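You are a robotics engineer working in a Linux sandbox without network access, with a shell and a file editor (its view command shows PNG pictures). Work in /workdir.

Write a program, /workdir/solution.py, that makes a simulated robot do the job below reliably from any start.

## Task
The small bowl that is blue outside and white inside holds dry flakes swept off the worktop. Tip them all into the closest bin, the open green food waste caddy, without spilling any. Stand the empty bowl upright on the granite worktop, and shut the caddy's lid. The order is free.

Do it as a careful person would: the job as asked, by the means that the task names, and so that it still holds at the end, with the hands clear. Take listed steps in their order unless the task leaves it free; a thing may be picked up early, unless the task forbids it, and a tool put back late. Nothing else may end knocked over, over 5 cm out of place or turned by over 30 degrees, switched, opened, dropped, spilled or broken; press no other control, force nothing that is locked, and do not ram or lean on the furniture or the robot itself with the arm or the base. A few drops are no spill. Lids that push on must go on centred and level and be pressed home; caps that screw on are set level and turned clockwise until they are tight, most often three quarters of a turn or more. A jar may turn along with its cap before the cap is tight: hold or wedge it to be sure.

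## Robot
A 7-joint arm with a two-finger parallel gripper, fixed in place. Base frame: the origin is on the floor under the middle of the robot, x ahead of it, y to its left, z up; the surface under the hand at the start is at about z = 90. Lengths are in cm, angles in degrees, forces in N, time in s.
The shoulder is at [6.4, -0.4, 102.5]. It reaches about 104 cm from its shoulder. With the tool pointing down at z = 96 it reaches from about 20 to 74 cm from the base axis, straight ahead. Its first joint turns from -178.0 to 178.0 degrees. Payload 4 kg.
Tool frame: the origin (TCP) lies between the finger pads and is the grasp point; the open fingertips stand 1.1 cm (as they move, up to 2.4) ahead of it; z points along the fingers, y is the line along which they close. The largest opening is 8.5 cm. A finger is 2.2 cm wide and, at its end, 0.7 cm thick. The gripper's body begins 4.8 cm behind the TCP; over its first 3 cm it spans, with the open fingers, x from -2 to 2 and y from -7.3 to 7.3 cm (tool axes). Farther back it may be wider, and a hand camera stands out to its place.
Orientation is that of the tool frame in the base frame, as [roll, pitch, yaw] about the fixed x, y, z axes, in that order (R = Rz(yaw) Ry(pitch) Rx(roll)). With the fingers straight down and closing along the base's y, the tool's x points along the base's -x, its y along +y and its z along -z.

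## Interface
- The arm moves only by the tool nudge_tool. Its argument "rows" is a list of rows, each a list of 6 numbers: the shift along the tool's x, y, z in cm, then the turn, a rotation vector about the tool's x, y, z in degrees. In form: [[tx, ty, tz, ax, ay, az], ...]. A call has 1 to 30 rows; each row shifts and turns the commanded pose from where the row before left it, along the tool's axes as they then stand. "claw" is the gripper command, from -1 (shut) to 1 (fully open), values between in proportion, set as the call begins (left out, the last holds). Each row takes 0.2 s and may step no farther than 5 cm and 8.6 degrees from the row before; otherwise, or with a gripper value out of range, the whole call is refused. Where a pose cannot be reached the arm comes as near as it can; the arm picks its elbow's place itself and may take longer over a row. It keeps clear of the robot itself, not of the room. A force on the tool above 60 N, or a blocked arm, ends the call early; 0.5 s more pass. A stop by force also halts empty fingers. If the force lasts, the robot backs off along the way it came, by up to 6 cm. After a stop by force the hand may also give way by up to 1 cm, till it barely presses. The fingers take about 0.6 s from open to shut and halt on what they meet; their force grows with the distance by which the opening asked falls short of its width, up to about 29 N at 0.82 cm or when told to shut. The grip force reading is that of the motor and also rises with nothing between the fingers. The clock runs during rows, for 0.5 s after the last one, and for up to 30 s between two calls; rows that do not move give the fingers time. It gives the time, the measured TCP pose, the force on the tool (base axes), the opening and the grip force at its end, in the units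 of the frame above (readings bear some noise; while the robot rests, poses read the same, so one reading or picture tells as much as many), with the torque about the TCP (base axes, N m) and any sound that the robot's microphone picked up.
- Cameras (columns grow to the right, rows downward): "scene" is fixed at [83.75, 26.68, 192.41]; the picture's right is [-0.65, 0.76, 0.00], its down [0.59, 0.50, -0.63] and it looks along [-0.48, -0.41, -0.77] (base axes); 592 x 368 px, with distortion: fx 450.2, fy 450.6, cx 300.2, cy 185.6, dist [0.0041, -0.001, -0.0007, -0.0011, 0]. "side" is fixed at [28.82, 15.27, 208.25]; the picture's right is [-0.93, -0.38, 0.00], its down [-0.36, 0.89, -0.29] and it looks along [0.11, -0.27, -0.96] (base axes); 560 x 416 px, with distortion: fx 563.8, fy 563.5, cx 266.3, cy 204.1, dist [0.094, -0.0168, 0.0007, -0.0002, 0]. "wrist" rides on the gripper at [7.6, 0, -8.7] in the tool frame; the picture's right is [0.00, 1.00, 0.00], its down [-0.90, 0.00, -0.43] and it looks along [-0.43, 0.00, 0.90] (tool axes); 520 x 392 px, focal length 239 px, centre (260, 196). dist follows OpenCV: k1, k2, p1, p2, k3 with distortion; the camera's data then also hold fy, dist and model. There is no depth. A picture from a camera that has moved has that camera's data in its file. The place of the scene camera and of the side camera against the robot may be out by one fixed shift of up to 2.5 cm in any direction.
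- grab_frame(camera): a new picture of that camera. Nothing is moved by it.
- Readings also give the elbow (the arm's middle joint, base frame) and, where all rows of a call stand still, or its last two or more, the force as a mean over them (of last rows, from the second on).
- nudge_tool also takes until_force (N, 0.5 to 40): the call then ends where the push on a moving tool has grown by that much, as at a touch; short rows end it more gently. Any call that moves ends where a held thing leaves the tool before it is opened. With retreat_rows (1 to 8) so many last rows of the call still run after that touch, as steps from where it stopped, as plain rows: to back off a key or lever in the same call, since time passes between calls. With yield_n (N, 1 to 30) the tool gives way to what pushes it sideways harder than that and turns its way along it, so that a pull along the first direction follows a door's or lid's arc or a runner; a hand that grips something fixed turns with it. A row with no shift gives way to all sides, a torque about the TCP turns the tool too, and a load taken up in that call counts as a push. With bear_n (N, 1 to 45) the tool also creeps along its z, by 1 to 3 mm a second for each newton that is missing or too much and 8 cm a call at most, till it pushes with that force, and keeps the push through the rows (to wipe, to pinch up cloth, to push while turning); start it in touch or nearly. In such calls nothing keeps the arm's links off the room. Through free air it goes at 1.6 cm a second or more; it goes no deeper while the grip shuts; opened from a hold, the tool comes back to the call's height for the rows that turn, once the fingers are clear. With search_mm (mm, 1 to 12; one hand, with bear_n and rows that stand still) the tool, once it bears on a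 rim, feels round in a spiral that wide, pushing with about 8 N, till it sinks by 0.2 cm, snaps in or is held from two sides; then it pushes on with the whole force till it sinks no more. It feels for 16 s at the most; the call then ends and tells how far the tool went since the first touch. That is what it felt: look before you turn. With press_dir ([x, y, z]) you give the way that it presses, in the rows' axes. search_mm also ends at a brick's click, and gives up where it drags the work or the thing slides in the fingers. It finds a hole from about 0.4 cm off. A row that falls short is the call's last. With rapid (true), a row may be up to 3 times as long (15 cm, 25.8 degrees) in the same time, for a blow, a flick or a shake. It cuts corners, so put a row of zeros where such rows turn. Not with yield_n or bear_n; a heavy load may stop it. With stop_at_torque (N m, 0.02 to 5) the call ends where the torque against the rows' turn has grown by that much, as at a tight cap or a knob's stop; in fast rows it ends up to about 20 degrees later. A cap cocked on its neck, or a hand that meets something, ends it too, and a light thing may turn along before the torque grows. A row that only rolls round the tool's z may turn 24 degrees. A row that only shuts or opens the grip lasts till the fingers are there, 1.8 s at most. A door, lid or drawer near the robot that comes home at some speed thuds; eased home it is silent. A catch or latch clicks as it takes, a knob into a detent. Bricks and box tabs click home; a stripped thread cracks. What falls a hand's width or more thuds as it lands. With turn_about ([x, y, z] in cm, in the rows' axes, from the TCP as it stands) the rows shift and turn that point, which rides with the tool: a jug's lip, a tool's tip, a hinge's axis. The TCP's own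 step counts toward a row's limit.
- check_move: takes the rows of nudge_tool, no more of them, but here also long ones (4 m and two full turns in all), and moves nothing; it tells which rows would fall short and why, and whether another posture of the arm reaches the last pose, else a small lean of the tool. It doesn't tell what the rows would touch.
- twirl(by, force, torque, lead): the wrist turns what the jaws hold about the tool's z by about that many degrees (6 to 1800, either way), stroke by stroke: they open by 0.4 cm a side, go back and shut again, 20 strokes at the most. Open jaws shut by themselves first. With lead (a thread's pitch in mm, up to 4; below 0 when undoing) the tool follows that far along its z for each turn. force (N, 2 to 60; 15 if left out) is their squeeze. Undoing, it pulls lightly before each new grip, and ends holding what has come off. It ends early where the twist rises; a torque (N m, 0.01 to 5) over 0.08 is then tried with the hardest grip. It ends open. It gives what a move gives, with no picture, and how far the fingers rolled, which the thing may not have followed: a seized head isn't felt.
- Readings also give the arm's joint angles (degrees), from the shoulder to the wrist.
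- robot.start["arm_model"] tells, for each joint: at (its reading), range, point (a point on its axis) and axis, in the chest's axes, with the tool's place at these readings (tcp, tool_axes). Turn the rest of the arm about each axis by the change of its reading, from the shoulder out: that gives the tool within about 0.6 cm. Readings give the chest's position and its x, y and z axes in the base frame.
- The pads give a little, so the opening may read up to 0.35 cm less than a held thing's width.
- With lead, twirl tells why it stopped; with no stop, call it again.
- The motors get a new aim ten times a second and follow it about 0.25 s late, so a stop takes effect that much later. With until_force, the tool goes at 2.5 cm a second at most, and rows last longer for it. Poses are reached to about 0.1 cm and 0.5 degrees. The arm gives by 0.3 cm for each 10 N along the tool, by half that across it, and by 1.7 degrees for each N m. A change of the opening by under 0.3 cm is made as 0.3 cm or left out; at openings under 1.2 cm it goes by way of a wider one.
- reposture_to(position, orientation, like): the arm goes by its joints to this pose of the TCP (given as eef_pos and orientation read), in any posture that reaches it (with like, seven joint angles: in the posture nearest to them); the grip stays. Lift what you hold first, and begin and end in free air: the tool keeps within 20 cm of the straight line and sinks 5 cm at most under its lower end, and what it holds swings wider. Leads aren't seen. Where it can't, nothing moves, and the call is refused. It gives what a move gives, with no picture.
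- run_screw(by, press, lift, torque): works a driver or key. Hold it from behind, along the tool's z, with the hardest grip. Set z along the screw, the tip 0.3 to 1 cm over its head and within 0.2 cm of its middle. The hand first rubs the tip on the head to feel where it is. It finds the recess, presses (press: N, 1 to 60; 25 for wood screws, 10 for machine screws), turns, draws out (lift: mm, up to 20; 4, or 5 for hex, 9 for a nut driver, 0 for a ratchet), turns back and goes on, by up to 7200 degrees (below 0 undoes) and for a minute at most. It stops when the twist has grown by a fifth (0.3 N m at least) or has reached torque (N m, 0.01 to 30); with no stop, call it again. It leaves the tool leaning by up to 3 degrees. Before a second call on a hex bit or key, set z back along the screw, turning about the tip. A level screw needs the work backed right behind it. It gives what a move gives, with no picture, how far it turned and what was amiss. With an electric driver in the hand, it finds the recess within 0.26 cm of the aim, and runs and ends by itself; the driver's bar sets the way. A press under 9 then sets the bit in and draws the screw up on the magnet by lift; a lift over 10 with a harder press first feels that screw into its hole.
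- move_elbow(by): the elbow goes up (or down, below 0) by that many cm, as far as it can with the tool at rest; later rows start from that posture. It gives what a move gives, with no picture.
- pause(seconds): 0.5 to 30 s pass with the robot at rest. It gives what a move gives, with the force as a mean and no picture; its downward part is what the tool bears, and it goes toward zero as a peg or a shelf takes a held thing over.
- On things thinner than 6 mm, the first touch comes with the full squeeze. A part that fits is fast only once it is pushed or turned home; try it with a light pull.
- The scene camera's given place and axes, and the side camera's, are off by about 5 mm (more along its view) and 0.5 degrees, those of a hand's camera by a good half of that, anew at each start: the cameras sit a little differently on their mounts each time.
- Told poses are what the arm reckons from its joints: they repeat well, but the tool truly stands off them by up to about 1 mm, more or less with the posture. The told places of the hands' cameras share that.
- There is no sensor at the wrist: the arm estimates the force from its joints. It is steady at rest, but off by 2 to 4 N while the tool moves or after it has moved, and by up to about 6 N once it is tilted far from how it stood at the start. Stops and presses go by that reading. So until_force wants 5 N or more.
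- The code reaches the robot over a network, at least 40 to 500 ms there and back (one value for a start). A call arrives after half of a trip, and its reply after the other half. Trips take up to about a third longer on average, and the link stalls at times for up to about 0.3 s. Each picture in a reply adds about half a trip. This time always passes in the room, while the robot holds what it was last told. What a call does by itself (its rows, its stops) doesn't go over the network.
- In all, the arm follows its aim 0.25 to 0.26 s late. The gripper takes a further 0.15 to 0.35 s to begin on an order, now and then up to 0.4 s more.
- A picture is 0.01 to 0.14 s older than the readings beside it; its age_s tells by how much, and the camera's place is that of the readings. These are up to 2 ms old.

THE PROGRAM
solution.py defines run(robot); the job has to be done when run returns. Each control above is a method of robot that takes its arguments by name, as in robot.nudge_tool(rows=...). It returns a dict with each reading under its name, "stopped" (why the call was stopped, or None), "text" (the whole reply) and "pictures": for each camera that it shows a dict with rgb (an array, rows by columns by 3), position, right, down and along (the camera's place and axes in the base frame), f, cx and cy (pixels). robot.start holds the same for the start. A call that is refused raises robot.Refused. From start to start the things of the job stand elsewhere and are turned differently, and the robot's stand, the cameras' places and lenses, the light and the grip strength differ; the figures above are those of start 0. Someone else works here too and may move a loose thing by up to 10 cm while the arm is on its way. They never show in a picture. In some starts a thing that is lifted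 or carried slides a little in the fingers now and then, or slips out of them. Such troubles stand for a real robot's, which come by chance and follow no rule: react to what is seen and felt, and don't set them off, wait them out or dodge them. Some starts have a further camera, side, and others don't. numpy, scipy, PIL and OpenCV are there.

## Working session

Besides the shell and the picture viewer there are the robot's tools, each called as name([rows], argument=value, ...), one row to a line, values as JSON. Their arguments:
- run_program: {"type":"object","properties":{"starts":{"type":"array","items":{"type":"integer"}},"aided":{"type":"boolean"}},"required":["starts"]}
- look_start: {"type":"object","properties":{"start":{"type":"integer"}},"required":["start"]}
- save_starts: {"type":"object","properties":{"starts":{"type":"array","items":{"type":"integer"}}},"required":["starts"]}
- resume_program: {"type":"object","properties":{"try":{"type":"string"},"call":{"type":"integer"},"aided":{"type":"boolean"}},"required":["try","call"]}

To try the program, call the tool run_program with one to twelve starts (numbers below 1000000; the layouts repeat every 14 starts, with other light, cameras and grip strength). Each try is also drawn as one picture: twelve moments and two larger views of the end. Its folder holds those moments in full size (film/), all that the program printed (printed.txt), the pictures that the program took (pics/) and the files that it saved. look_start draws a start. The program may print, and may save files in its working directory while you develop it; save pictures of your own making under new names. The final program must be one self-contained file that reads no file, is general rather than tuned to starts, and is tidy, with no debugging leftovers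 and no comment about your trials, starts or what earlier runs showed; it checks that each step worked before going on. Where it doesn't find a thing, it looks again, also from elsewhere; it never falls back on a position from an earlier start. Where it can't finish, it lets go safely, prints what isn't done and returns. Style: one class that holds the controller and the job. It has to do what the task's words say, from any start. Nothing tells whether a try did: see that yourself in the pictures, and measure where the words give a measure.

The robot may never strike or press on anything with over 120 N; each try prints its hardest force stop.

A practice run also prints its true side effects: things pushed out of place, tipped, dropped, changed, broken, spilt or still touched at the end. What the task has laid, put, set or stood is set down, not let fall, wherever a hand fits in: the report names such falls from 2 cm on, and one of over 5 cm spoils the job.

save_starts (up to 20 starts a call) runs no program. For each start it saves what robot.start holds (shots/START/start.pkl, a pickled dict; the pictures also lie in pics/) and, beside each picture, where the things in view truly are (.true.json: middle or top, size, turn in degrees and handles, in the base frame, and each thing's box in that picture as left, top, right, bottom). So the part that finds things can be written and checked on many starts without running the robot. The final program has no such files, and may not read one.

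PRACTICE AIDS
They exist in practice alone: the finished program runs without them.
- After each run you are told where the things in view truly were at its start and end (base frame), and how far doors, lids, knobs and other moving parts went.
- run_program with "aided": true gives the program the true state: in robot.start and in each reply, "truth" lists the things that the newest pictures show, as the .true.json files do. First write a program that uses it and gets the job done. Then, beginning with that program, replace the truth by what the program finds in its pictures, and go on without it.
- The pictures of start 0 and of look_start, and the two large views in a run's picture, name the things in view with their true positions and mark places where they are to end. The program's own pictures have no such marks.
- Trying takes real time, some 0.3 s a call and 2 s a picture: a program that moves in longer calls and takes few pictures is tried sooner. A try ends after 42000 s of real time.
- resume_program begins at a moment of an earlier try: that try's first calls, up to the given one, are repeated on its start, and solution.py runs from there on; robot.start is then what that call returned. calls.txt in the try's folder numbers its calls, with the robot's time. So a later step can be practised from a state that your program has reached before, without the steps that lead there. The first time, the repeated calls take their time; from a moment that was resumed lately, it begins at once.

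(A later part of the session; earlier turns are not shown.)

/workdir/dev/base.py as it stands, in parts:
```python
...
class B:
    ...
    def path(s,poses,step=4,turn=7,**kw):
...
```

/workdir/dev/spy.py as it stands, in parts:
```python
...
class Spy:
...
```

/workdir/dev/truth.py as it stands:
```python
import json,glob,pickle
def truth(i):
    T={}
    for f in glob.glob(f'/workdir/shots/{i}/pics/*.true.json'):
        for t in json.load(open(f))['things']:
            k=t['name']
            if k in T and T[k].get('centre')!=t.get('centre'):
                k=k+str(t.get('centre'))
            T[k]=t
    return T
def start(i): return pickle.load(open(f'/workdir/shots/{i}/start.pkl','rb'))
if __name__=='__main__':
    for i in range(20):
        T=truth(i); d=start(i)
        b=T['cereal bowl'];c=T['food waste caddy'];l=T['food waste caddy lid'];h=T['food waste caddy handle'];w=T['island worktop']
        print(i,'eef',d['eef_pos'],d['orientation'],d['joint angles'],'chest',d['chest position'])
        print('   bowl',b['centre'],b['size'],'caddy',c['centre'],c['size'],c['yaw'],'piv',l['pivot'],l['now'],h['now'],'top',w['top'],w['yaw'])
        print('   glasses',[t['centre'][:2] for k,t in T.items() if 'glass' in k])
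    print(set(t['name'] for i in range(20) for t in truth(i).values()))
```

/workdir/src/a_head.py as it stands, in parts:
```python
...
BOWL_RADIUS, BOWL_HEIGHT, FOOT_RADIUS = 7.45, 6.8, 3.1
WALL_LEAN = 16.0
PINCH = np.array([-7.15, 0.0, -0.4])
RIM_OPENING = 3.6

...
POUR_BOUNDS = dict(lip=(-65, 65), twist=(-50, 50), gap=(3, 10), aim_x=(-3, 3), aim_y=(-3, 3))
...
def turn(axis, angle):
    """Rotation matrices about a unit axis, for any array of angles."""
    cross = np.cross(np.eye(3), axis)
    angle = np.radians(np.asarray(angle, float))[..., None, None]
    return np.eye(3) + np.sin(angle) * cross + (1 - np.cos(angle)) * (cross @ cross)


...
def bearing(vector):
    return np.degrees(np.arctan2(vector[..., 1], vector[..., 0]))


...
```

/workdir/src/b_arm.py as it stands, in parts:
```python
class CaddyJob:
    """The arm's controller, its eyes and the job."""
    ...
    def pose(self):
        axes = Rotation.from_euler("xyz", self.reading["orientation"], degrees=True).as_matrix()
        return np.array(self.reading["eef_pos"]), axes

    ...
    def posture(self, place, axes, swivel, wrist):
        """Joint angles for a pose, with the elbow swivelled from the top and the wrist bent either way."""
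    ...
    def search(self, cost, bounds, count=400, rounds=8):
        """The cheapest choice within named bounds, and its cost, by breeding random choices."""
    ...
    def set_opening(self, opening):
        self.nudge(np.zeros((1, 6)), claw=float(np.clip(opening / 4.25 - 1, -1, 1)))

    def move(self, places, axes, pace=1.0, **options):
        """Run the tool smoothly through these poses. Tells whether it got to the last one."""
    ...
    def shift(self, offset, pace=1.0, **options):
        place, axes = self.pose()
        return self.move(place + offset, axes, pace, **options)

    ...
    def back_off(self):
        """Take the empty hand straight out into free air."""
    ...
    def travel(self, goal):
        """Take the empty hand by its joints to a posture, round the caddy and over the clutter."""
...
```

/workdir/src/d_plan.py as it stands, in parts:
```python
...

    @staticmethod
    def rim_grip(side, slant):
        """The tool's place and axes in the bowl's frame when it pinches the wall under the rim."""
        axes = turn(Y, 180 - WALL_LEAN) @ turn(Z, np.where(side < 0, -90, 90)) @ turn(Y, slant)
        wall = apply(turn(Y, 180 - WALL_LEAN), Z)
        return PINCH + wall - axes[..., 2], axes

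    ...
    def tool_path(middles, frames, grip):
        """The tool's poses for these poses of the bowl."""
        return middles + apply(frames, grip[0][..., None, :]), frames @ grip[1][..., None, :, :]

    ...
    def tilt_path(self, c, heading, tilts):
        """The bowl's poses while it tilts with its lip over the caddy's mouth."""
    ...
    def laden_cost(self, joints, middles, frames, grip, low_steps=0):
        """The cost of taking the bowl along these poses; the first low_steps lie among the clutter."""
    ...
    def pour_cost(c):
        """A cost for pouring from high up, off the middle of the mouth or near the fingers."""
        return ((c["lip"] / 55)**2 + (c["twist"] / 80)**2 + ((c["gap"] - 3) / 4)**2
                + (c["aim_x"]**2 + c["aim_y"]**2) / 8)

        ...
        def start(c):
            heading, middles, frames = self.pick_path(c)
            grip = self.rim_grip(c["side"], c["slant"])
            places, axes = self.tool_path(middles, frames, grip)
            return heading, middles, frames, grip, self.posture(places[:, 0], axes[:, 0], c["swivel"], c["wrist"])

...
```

View /workdir/dev/m.png

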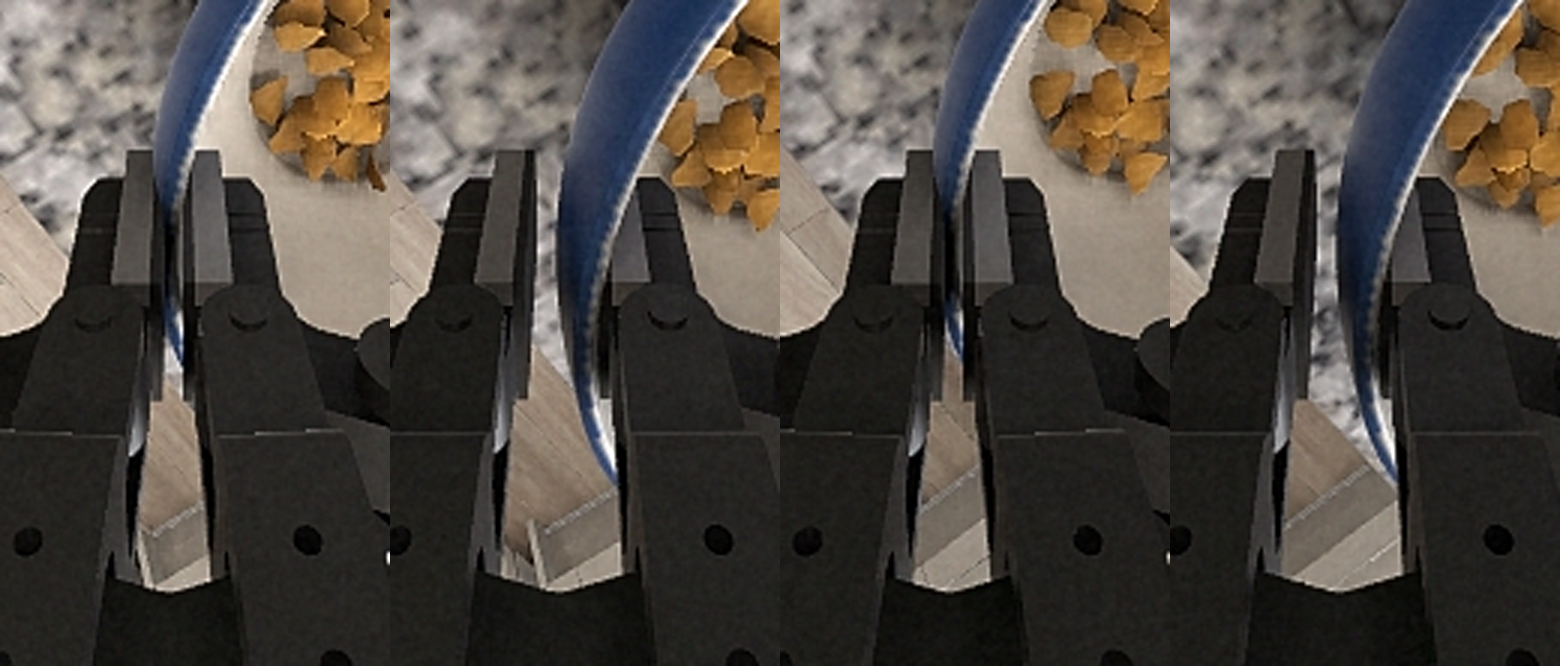

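```bash
cd /workdir && sed -i 's/^WALL_LEAN = 16.0/WALL_LEAN = 20.5/; s/^PINCH = .*/PINCH = np.array([-7.1, 0.0, -1.3])/; s/^RIM_OPENING = 3.6/RIM_OPENING = 4.0/' src/a_head.py && cat > dev/pourtest.py <<'E'
import sys,time; sys.path.insert(0,'dev')
from truth import *
exec(''.join(open('src/'+f).read() for f in ['a_head.py','b_arm.py','d_plan.py']))
class R: pass
fm=lambda c:' '.join(f'{k}={v[0]:.{0 if abs(v[0])>10 else 1}f}' for k,v in c.items())
for i in map(int,sys.argv[1:]):
    r=R(); r.start=start(i); T=truth(i); j=CaddyJob(r)
    j.caddy=np.array([*T['food waste caddy']['centre'][:2],T['food waste caddy']['yaw']-90]); j.bowl=np.array([*T['cereal bowl']['centre'][:2],96.8])
    def mk(c):
        m,f=j.tilt_path(c,c['heading'],np.linspace(0,125,8)); g=j.rim_grip(c['side'],c['slant']); P,A=j.tool_path(m,f,g)
        return j.posture(P[:,0],A[:,0],c['swivel'],c['wrist']),m,f,g
    cost=lambda c:j.laden_cost(*mk(c))[0]+j.pour_cost(c)+(c['slant']/30)**2
    t=time.time(); res=[]
    for side in (-1,1):
      for h in range(-150,150,60):
        c,p=j.search(cost,dict(side=(side,side),heading=(h,h+60),slant=(-30,30),swivel=(-45,45),wrist=(1,1),**POUR_BOUNDS),150,8); res.append((p,fm(c),mk(c)[0][0].round()))
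    print(i,j.caddy,round(time.time()-t,1))
    for a in sorted(res,key=lambda a:a[0])[:3]: print('   %.2f'%a[0],*a[1:])
E
export OMP_NUM_THREADS=1 OPENBLAS_NUM_THREADS=1; python3 dev/pourtest.py 0 1 2 3 4 5 6 > /tmp/a & python3 dev/pourtest.py 7 8 9 10 11 12 13 > /tmp/b; wait; cat /tmp/a /tmp/b | sed 's/wrist=1.0//'
```

```text
0 [50.2  4.3 13. ] 2.5
   0.97 side=1.0 heading=-71 slant=10 swivel=19  lip=2.8 twist=-9.6 gap=4.7 aim_x=0.8 aim_y=-1.2 [  8.  18. -49.  69.  37. 101. -28.]
   1.03 side=-1.0 heading=92 slant=13 swivel=-18  lip=-13 twist=18 gap=3.0 aim_x=1.5 aim_y=-0.5 [ -6.  19.  40.  69. -37. 100.  39.]
   1.06 side=-1.0 heading=89 slant=13 swivel=-20  lip=-11 twist=12 gap=4.8 aim_x=1.3 aim_y=-0.1 [ -2.  18.  46.  68. -37. 103.  36.]
1 [ 70.2 -18.2  20. ] 2.5
   11.95 side=-1.0 heading=60 slant=30 swivel=28  lip=37 twist=-32 gap=9.1 aim_x=3.0 aim_y=3.0 [-41.  42. -34.  24.   9.  84. -13.]
   22.01 side=1.0 heading=-107 slant=30 swivel=-8.1  lip=3.0 twist=11 gap=7.1 aim_x=0.3 aim_y=0.1 [ 13.  42.   9.  24.  22.  92. -13.]
   22.79 side=1.0 heading=47 slant=-21 swivel=17  lip=31 twist=-6.3 gap=10.0 aim_x=-0.0 aim_y=-1.2 [-42.  40. -20.  21.  -1.  95. 162.]
2 [59.5 -9.2 -9. ] 2.5
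   0.51 side=1.0 heading=-83 slant=6.9 swivel=13  lip=-4.1 twist=-9.1 gap=3.0 aim_x=0.5 aim_y=-0.2 [ 10.  29. -20.  50.  32. 101. -13.]
   0.62 side=-1.0 heading=68 slant=12 swivel=-15  lip=2.8 twist=3.2 gap=3.3 aim_x=0.7 aim_y=0.2 [-27.  27.  25.  53. -35.  99.  19.]
   0.97 side=-1.0 heading=91 slant=19 swivel=-0.2  lip=-16 twist=16 gap=3.0 aim_x=0.2 aim_y=0.2 [-40.  34.   0.  43. -28. 100.  32.]
3 [  62.6   -5.7 -256. ] 2.4
   1.37 side=-1.0 heading=19 slant=23 swivel=7.2  lip=14 twist=33 gap=3.4 aim_x=-1.0 aim_y=0.6 [ 40.  -7.  41.  96.  22.  64. -79.]
   1.40 side=1.0 heading=-84 slant=9.1 swivel=-26  lip=-12 twist=-44 gap=3.1 aim_x=-1.6 aim_y=0.5 [ 36.  35.  35.  42.   1. 100.   0.]
   1.49 side=-1.0 heading=-37 slant=4.0 swivel=-1.9  lip=-41 twist=-46 gap=3.7 aim_x=-0.2 aim_y=0.8 [  24.   19.    4.   62.   18.   91. -146.]
4 [  63.    12.9 -101. ] 2.5
   1.00 side=-1.0 heading=75 slant=4.0 swivel=26  lip=29 twist=37 gap=3.9 aim_x=-0.1 aim_y=0.0 [-25.  38. -34.  36.   2. 101. -17.]
   1.01 side=-1.0 heading=90 slant=12 swivel=31  lip=16 twist=37 gap=3.8 aim_x=-0.5 aim_y=-0.3 [-27.  39. -41.  36.   5.  98.  -4.]
   1.05 side=1.0 heading=65 slant=-1.6 swivel=26  lip=28 twist=44 gap=3.5 aim_x=0.2 aim_y=0.0 [-30.  33. -39.  47.   2.  96. 153.]
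5 [ 64.7  -1.7 -21. ] 2.5
   1.33 side=-1.0 heading=95 slant=25 swivel=7.3  lip=-15 twist=-3.4 gap=3.8 aim_x=0.5 aim_y=-0.5 [-36.  35. -10.  42. -24.  92.  26.]
   1.39 side=1.0 heading=-108 slant=26 swivel=-33  lip=11 twist=-18 gap=3.0 aim_x=0.0 aim_y=-1.0 [ 37.  44.  39.  31.   3.  98. -23.]
   1.46 side=-1.0 heading=90 slant=25 swivel=8.1  lip=-15 twist=4.3 gap=4.2 aim_x=0.9 aim_y=-0.4 [-39.  30. -13.  51. -23.  86.  22.]
6 [  56.8   10.6 -246. ] 2.5
   1.43 side=-1.0 heading=-36 slant=7.9 swivel=-7.1  lip=-44 twist=-36 gap=3.2 aim_x=0.1 aim_y=0.1 [  47.   27.   11.   51.   17.  103. -160.]
   1.77 side=1.0 heading=30 slant=-17 swivel=9.4  lip=23 twist=41 gap=4.1 aim_x=-0.8 aim_y=1.8 [ 49. -11.  30.  96.  19.  71.  96.]
   1.83 side=-1.0 heading=46 slant=23 swivel=18  lip=9.2 twist=31 gap=4.0 aim_x=-0.8 aim_y=1.7 [ 58. -16.  38.  99.  23.  66. -71.]
7 [ 65.  -10.1 -87. ] 2.5
   2.65 side=1.0 heading=10 slant=8.9 swivel=43  lip=65 twist=50 gap=4.3 aim_x=-0.6 aim_y=-0.6 [-62.  35. -65.  53.  17.  92. 112.]
   3.86 side=-1.0 heading=90 slant=30 swivel=45  lip=22 twist=50 gap=5.5 aim_x=1.4 aim_y=1.9 [-44.  48. -52.  24.  12.  92.  11.]
   4.31 side=1.0 heading=35 slant=-3.9 swivel=26  lip=40 twist=50 gap=7.2 aim_x=-2.1 aim_y=-2.2 [-53.  31. -40.  43.   5.  97. 146.]
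8 [ 63.7 -16.2 -12. ] 2.5
   0.78 side=1.0 heading=-102 slant=17 swivel=-6.4  lip=1.8 twist=-0.3 gap=3.3 aim_x=0.5 aim_y=-0.4 [ 14.  36.   8.  37.  20.  96. -13.]
   0.82 side=-1.0 heading=70 slant=17 swivel=6.1  lip=7.3 twist=-11 gap=3.0 aim_x=0.4 aim_y=-0.5 [-45.  40.  -8.  32. -20.  98.  12.]
   1.13 side=1.0 heading=-90 slant=15 swivel=-5.9  lip=-8.1 twist=0.0 gap=5.6 aim_x=0.5 aim_y=-0.4 [14. 32.  8. 40. 17. 95. -1.]
9 [  56.5  -22.6 -111. ] 2.5
   2.49 side=1.0 heading=15 slant=4.9 swivel=8.5  lip=46 twist=46 gap=5.9 aim_x=-0.7 aim_y=-1.3 [-60.  27. -14.  48. -14. 101. 150.]
   2.87 side=-1.0 heading=7.1 slant=-14 swivel=16  lip=63 twist=39 gap=4.5 aim_x=-0.5 aim_y=-0.7 [-64.  32. -25.  45. -12. 104. -40.]
   3.25 side=1.0 heading=-30 slant=30 swivel=32  lip=-24 twist=-44 gap=6.4 aim_x=0.0 aim_y=-2.2 [-112.   19.  -92.   85.   -9.   73.   90.]
10 [ 56.5   5.4 -73. ] 2.4
   2.98 side=-1.0 heading=-2.0 slant=-26 swivel=45  lip=-16 twist=-50 gap=4.4 aim_x=0.6 aim_y=-2.7 [ -99.   26. -117.   95.    4.   71. -102.]
   3.77 side=1.0 heading=30 slant=22 swivel=9.3  lip=65 twist=47 gap=5.4 aim_x=-1.1 aim_y=0.3 [-38.  23. -17.  58. -23. 104. 141.]
   4.10 side=1.0 heading=32 slant=13 swivel=22  lip=60 twist=45 gap=8.0 aim_x=-0.3 aim_y=-1.0 [-48.  24. -40.  54.  -9. 102. 134.]
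11 [63.8 -7.8 11. ] 2.5
   1.25 side=-1.0 heading=93 slant=24 swivel=45  lip=-3.6 twist=14 gap=3.8 aim_x=0.8 aim_y=0.7 [-48.  47. -53.  29.  11.  98.  14.]
   1.42 side=1.0 heading=-96 slant=24 swivel=5.4  lip=9.6 twist=2.0 gap=4.1 aim_x=0.0 aim_y=-0.5 [ 17.  27.  -9.  55.  33.  87. -25.]
   1.78 side=1.0 heading=-78 slant=21 swivel=6.8  lip=2.1 twist=-12 gap=4.5 aim_x=2.3 aim_y=-0.6 [ 10.  21. -14.  63.  28.  79.  -8.]
12 [52.4  8.8 16. ] 2.5
   0.56 side=1.0 heading=-62 slant=7.8 swivel=18  lip=-4.3 twist=-5.8 gap=3.6 aim_x=0.7 aim_y=-0.0 [ 21.  21. -38.  64.  35. 100. -22.]
   0.81 side=1.0 heading=-90 slant=17 swivel=14  lip=13 twist=1.9 gap=3.0 aim_x=-0.1 aim_y=-0.2 [ 33.  27. -24.  56.  38. 103. -44.]
   0.89 side=-1.0 heading=90 slant=14 swivel=-18  lip=-1.2 twist=-1.0 gap=3.9 aim_x=0.9 aim_y=-0.8 [  1.  19.  40.  68. -37.  97.  31.]
13 [  57.   -12.6 -244. ] 2.5
   0.85 side=-1.0 heading=30 slant=17 swivel=3.9  lip=7.8 twist=28 gap=3.0 aim_x=0.3 aim_y=0.7 [ 25.  -5.  57.  92.  -6.  67. -29.]
   0.94 side=1.0 heading=-91 slant=9.4 swivel=-1.5  lip=-17 twist=-21 gap=4.1 aim_x=-0.9 aim_y=-0.3 [ 17.  27.   2.  49.  21.  99. -10.]
   0.98 side=1.0 heading=-68 slant=4.6 swivel=22  lip=-34 twist=-21 gap=3.5 aim_x=-0.6 aim_y=-0.3 [-11.  24. -44.  63.  37.  96.  -2.]
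```

```bash
cd /workdir && cat > dev/grip2.py <<'E'
def run(robot):
    r=Spy(robot); j=CaddyJob(r); out=[]
    def truth():
        T=r.T; j.caddy=np.array([*T['food waste caddy']['centre'][:2],T['food waste caddy']['yaw']-90]); j.bowl=np.array([*T['cereal bowl']['centre'][:2],96.8])
    truth(); j.back_off()
    F=turn(Z,bearing(j.bowl)+35)
    def gp(sl,d,side):
        W=F@turn(Y,180-20.5); A=W@turn(Z,90*side)@turn(Y,sl); rim=j.bowl+F@[-7.59,0,0]
        b=np.radians(abs(sl)); mid=rim+(d-1.4*np.cos(b)-1.1*np.sin(b))*W[:,2]
        return mid-A[:,2],A,W[:,2]
    def st():
        b=r.T['cereal bowl']; return f"op {j.reading['opening']:.2f} {j.reading['grip_force']} tilt {b['tilt']} d {(F.T@(b['centre']-j.pose()[0]-j.bowl+3.4*Z+p)).round(1)}"
    side=-1
    p,A,w=gp(0,3.8,side); j.travel(j.posture(p+18*Z,A,np.array(0.),np.array(1))); j.set_opening(4); r.grab_frame(camera='wrist')
    for sl,d in [(0,3.8),(0,4.3),(20,3.8),(30,3.3),(30,3.9),(40,3.3),(40,3.9),(50,3.2),(50,3.8)]:
            truth(); p,A,w=gp(sl,d,side); j.move(p-6*w,A,.8); j.move(p,A,.5); s0=st(); j.set_opening(0); s=st(); j.shift(2.5*Z,.6); s2=st()
            r.tag=f'{sl} {d}'; r.grab_frame(camera='wrist')
            j.shift(-(r.T['cereal bowl']['centre'][2]-93.4)*Z,.5); j.set_opening(4); j.shift(-6*w)
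            out.append(f'{sl} {d}: {s0[12:]} | {s} | {s2}')
    pickle.dump(r.log,open('log.pkl','wb'))
    print('\n'.join(out))
E
cat src/a_head.py src/b_arm.py src/d_plan.py dev/spy.py dev/grip2.py > solution.py
```

```text
(no output)
```

run_program(starts=[11], aided=true)

```text
start 11: the program ran to its end; ended at 119 s after 78 calls; force stops 0; side effects: none; picture: runs/007_start11/film.png
truly, at the start (base frame, cm): cereal bowl middle [54.6, -46.0, 93.4], turned 0.0 degrees; food waste caddy middle [63.8, -7.8, 99.4], turned 101.0 degrees; island worktop top [97.0, 23.0, 90.0], turned -90.0 degrees; food waste caddy lid middle [51.0, -10.4, 117.9], turned to 108.0 degrees (shut 0.0, open 108.0); food waste caddy handle middle [54.6, -9.6, 105.3], turned to -94.0 degrees (shut -94.0, open 94.0); banana peel middle [83.2, 28.4, 93.6], turned -90.0 degrees; foot end of the peeled banana middle [83.8, 24.2, 94.2], turned 104.0 degrees
truly, at the end (base frame, cm): cereal bowl middle [56.8, -45.9, 93.4], turned 7.0 degrees; food waste caddy middle [63.8, -7.8, 99.4], turned 101.0 degrees; island worktop top [97.0, 23.0, 90.0], turned -90.0 degrees; food waste caddy lid middle [51.0, -10.4, 117.9], turned to 108.0 degrees (shut 0.0, open 108.0); food waste caddy handle middle [54.6, -9.6, 105.3], turned to -94.0 degrees (shut -94.0, open 94.0); dial middle [83.1, -53.0, 94.8], turned to 0.0 degrees (shut 0.0, open 355.0); kitchen timer middle [83.1, -53.0, 91.7], turned -80.0 degrees; tall glass middle [86.1, -35.0, 97.5], turned -90.0 degrees
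truly, parts that move: food waste caddy lid turns from 0 (shut) to 108 (open) degrees: 108 at the start, 108 to 108 on the way, 108 at the end; food waste caddy handle turns from -94 (shut) to 94 (open) degrees: -94 at the start, -94 to -94 on the way, -94 at the end; peeler swivel turns from -30 (shut) to 30 (open) degrees: 18.7 at the start, 18.7 to 18.7 on the way, 18.7 at the end; dial turns from 0 (shut) to 355 (open) degrees: 0 at the start, 0 to 0 on the way, 0 at the end; top island storage unit drawer slides from 0 (shut) to 475 (open) mm: 0 at the start, 0 to 0 on the way, 0 at the end
, 1.8] op 1.15 20.9 [   9   43   58  109   27    6 -103] | bowl [56.0, -45.2, 93.9] 9 lid 108.0  
  nudge 106.3 [48.54, -43.95, 95.52] F [0.7, -2.0, 2.5] op 4.03 0.8 [   9   43   58  109   27    6 -103] | bowl [56.6, -45.3, 93.4] 0 lid 108.0  ['mean force: [1.52, -1.71, 1.41]']
  nudge 108.5 [46.67, -43.77, 100.83] F [1.3, -2.3, -0.7] op 4.01 0.0 [ 11  35  60 109  29  12 -99] | bowl [56.6, -45.3, 93.4] 0 lid 108.0  
  nudge 109.8 [47.47, -43.72, 101.14] F [-0.1, -1.2, 0.0] op 4.01 0.0 [ 11  35  59 108  28  14 -98] | bowl [56.6, -45.3, 93.4] 0 lid 108.0  
  nudge 111.6 [49.63, -43.91, 95.51] F [0.9, -3.5, -1.9] op 4.01 0.1 [  10   44   58  107   24    8 -102] | bowl [56.6, -45.3, 93.4] 0 lid 108.0  
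  nudge 113.1 [49.5, -43.85, 95.45] F [1.2, -1.6, -0.9] op 1.44 20.6 [   9   44   57  107   25    9 -102] | bowl [56.7, -44.8, 93.7] 6 lid 108.0  ['mean force: [1.2, -2.39, -0.62]']
  nudge 114.7 [49.59, -43.83, 97.95] F [3.3, -1.2, -4.6] op 1.39 20.6 [  10   40   57  106   25   12 -100] | bowl [56.6, -45.2, 95.4] 8 lid 108.0  
  nudge 116.4 [49.51, -43.86, 95.97] F [2.0, -1.9, 1.5] op 1.37 20.7 [   9   43   57  107   24    9 -101] | bowl [56.6, -45.4, 93.8] 7 lid 108.0  
  nudge 117.7 [49.62, -43.87, 95.91] F [1.1, -2.0, 0.4] op 4.01 0.0 [  10   44   58  107   24    9 -101] | bowl [56.8, -45.9, 93.4] 0 lid 108.0  ['mean force: [1.7, -1.98, 0.67]']
  nudge 119.3 [47.43, -43.7, 101.57] F [1.3, -1.7, -1.4] op 4.01 0.1 [  11   34   58  107   31   15 -101] | bowl [56.8, -45.9, 93.4] 0 lid 108.0  
0 3.8: tilt 0 d [-0.1  0.   0.1] | op 1.20 20.9 tilt 0 d [0.1 0.  0.1] | op 1.20 20.8 tilt 0 d [0.1 0.1 0.1]
0 4.3: tilt 0 d [-0.  0. -0.] | op 1.25 20.9 tilt 1 d [ 0.1  0.  -0.1] | op 1.25 20.6 tilt 2 d [-0.   0.1 -0.2]
20 3.8: tilt 0 d [ 0.  -0.   0.1] | op 1.20 20.4 tilt 1 d [0.  0.2 0.1] | op 1.20 21.0 tilt 3 d [-0.   0.3 -0.2]
30 3.3: tilt 0 d [-0.  -0.   0.1] | op 1.20 20.1 tilt 3 d [0.  0.1 0.4] | op 1.20 21.0 tilt 3 d [0.1 0.1 0.4]
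30 3.9: tilt 0 d [-0.  0.  0.] | op 1.27 20.4 tilt 2 d [0.1 0.3 0.2] | op 1.27 20.4 tilt 2 d [-0.   0.2  0.2]
40 3.3: tilt 0 d [ 0.  0. -0.] | op 1.25 21.1 tilt 4 d [0.1 0.3 0.5] | op 1.25 21.3 tilt 4 d [0.1 0.3 0.5]
40 3.9: tilt 0 d [ 0.  -0.   0.1] | op 1.37 20.8 tilt 3 d [0.  0.3 0.3] | op 1.32 20.7 tilt 3 d [0.  0.2 0.3]
50 3.2: tilt 0 d [0.  0.  0.1] | op 1.25 20.9 tilt 6 d [0.1 0.3 0.6] | op 1.25 20.9 tilt 6 d [0.1 0.3 0.7]
50 3.8: tilt 0 d [-0.  0. -0.] | op 1.44 20.6 tilt 6 d [0.2 0.5 0.3] | op 1.39 20.6 tilt 8 d [ 0.   0.  -0.5]
```

```bash
cd /workdir && python3 - <<'E'
s=open('src/d_plan.py').read()
old=s[s.index("        axes = turn(Y, 180 - WALL_LEAN) @ turn(Z, np.where"):s.index("    @staticmethod\n    def tool_path")]
new='''        wall = turn(Y, 180 - WALL_LEAN + np.abs(slant) / 12)
        axes = wall @ turn(Z, np.where(side < 0, -90, 90)) @ turn(Y, slant)
        return PINCH + (1 - np.abs(slant) / 55)[..., None] * wall[..., 2] - axes[..., 2], axes

'''
open('src/d_plan.py','w').write(s.replace(old,new))
E
sed -i 's/^WALL_LEAN = .*/WALL_LEAN = 20.0/; s/^PINCH = .*/PINCH = np.array([-7.1, 0.0, -1.4])/' src/a_head.py
sed -i 's/slant=(-30,30),swivel=(-45,45),wrist=(1,1),\*\*POUR_BOUNDS),150,8/slant=(-45,45),swivel=(-60,60),wrist=(1,1),lip=(-70,70),twist=(-70,70),gap=(3,14),aim_x=(-3,3),aim_y=(-3,3)),200,12/' dev/pourtest.py
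export OMP_NUM_THREADS=1 OPENBLAS_NUM_THREADS=1; python3 dev/pourtest.py 1 7 > /tmp/a & python3 dev/pourtest.py 9 10 > /tmp/b; wait; cat /tmp/a /tmp/b | sed 's/wrist=1.0//'
```

```text
1 [ 70.2 -18.2  20. ] 4.1
   6.40 side=-1.0 heading=-125 slant=-45 swivel=28  lip=-13 twist=-70 gap=4.2 aim_x=0.1 aim_y=-0.6 [  4.  50. -32.  25.  68.  87. 140.]
   6.60 side=1.0 heading=-101 slant=35 swivel=-59  lip=-31 twist=-70 gap=8.8 aim_x=-2.3 aim_y=-0.3 [ 29.  41.  74.  40. -34.  80.  11.]
   7.58 side=1.0 heading=-90 slant=45 swivel=-30  lip=-29 twist=-70 gap=9.0 aim_x=-2.0 aim_y=2.5 [ 42.  23.  58.  70. -15.  50.  16.]
7 [ 65.  -10.1 -87. ] 4.1
   2.57 side=1.0 heading=98 slant=-36 swivel=43  lip=10 twist=52 gap=3.0 aim_x=-0.2 aim_y=0.2 [ -53.   46.  -53.   37.    7.   82. -158.]
   2.80 side=-1.0 heading=96 slant=40 swivel=34  lip=15 twist=39 gap=4.3 aim_x=-0.5 aim_y=0.4 [-56.  40. -46.  47.  -3.  73.  25.]
   2.97 side=1.0 heading=30 slant=0.3 swivel=60  lip=54 twist=48 gap=5.9 aim_x=0.4 aim_y=-0.0 [-53.  43. -75.  37.  35. 103. 127.]
9 [  56.5  -22.6 -111. ] 4.1
   2.36 side=1.0 heading=95 slant=-36 swivel=53  lip=9.7 twist=42 gap=3.0 aim_x=0.0 aim_y=0.1 [ -66.   51.  -61.   30.   12.   92. -150.]
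   2.50 side=-1.0 heading=98 slant=39 swivel=53  lip=7.0 twist=41 gap=3.0 aim_x=-0.0 aim_y=0.1 [-68.  51. -62.  33.   9.  89.  33.]
   2.58 side=1.0 heading=-25 slant=31 swivel=38  lip=-13 twist=-63 gap=3.7 aim_x=-0.7 aim_y=-1.1 [-111.   25.  -90.   85.   -6.   78.   95.]
10 [ 56.5   5.4 -73. ] 4.1
   2.40 side=1.0 heading=129 slant=-33 swivel=60  lip=6.2 twist=48 gap=3.8 aim_x=0.2 aim_y=-0.3 [ -39.   50.  -69.   32.   17.   97. -149.]
   2.77 side=1.0 heading=0.9 slant=34 swivel=49  lip=-10.0 twist=-53 gap=4.3 aim_x=0.6 aim_y=-1.8 [ -94.   30. -107.   92.   -3.   75.   86.]
   2.83 side=-1.0 heading=7.4 slant=-34 swivel=49  lip=-15 twist=-56 gap=4.2 aim_x=0.7 aim_y=-1.9 [ -88.   30. -101.   88.   -3.   80.  -87.]
```

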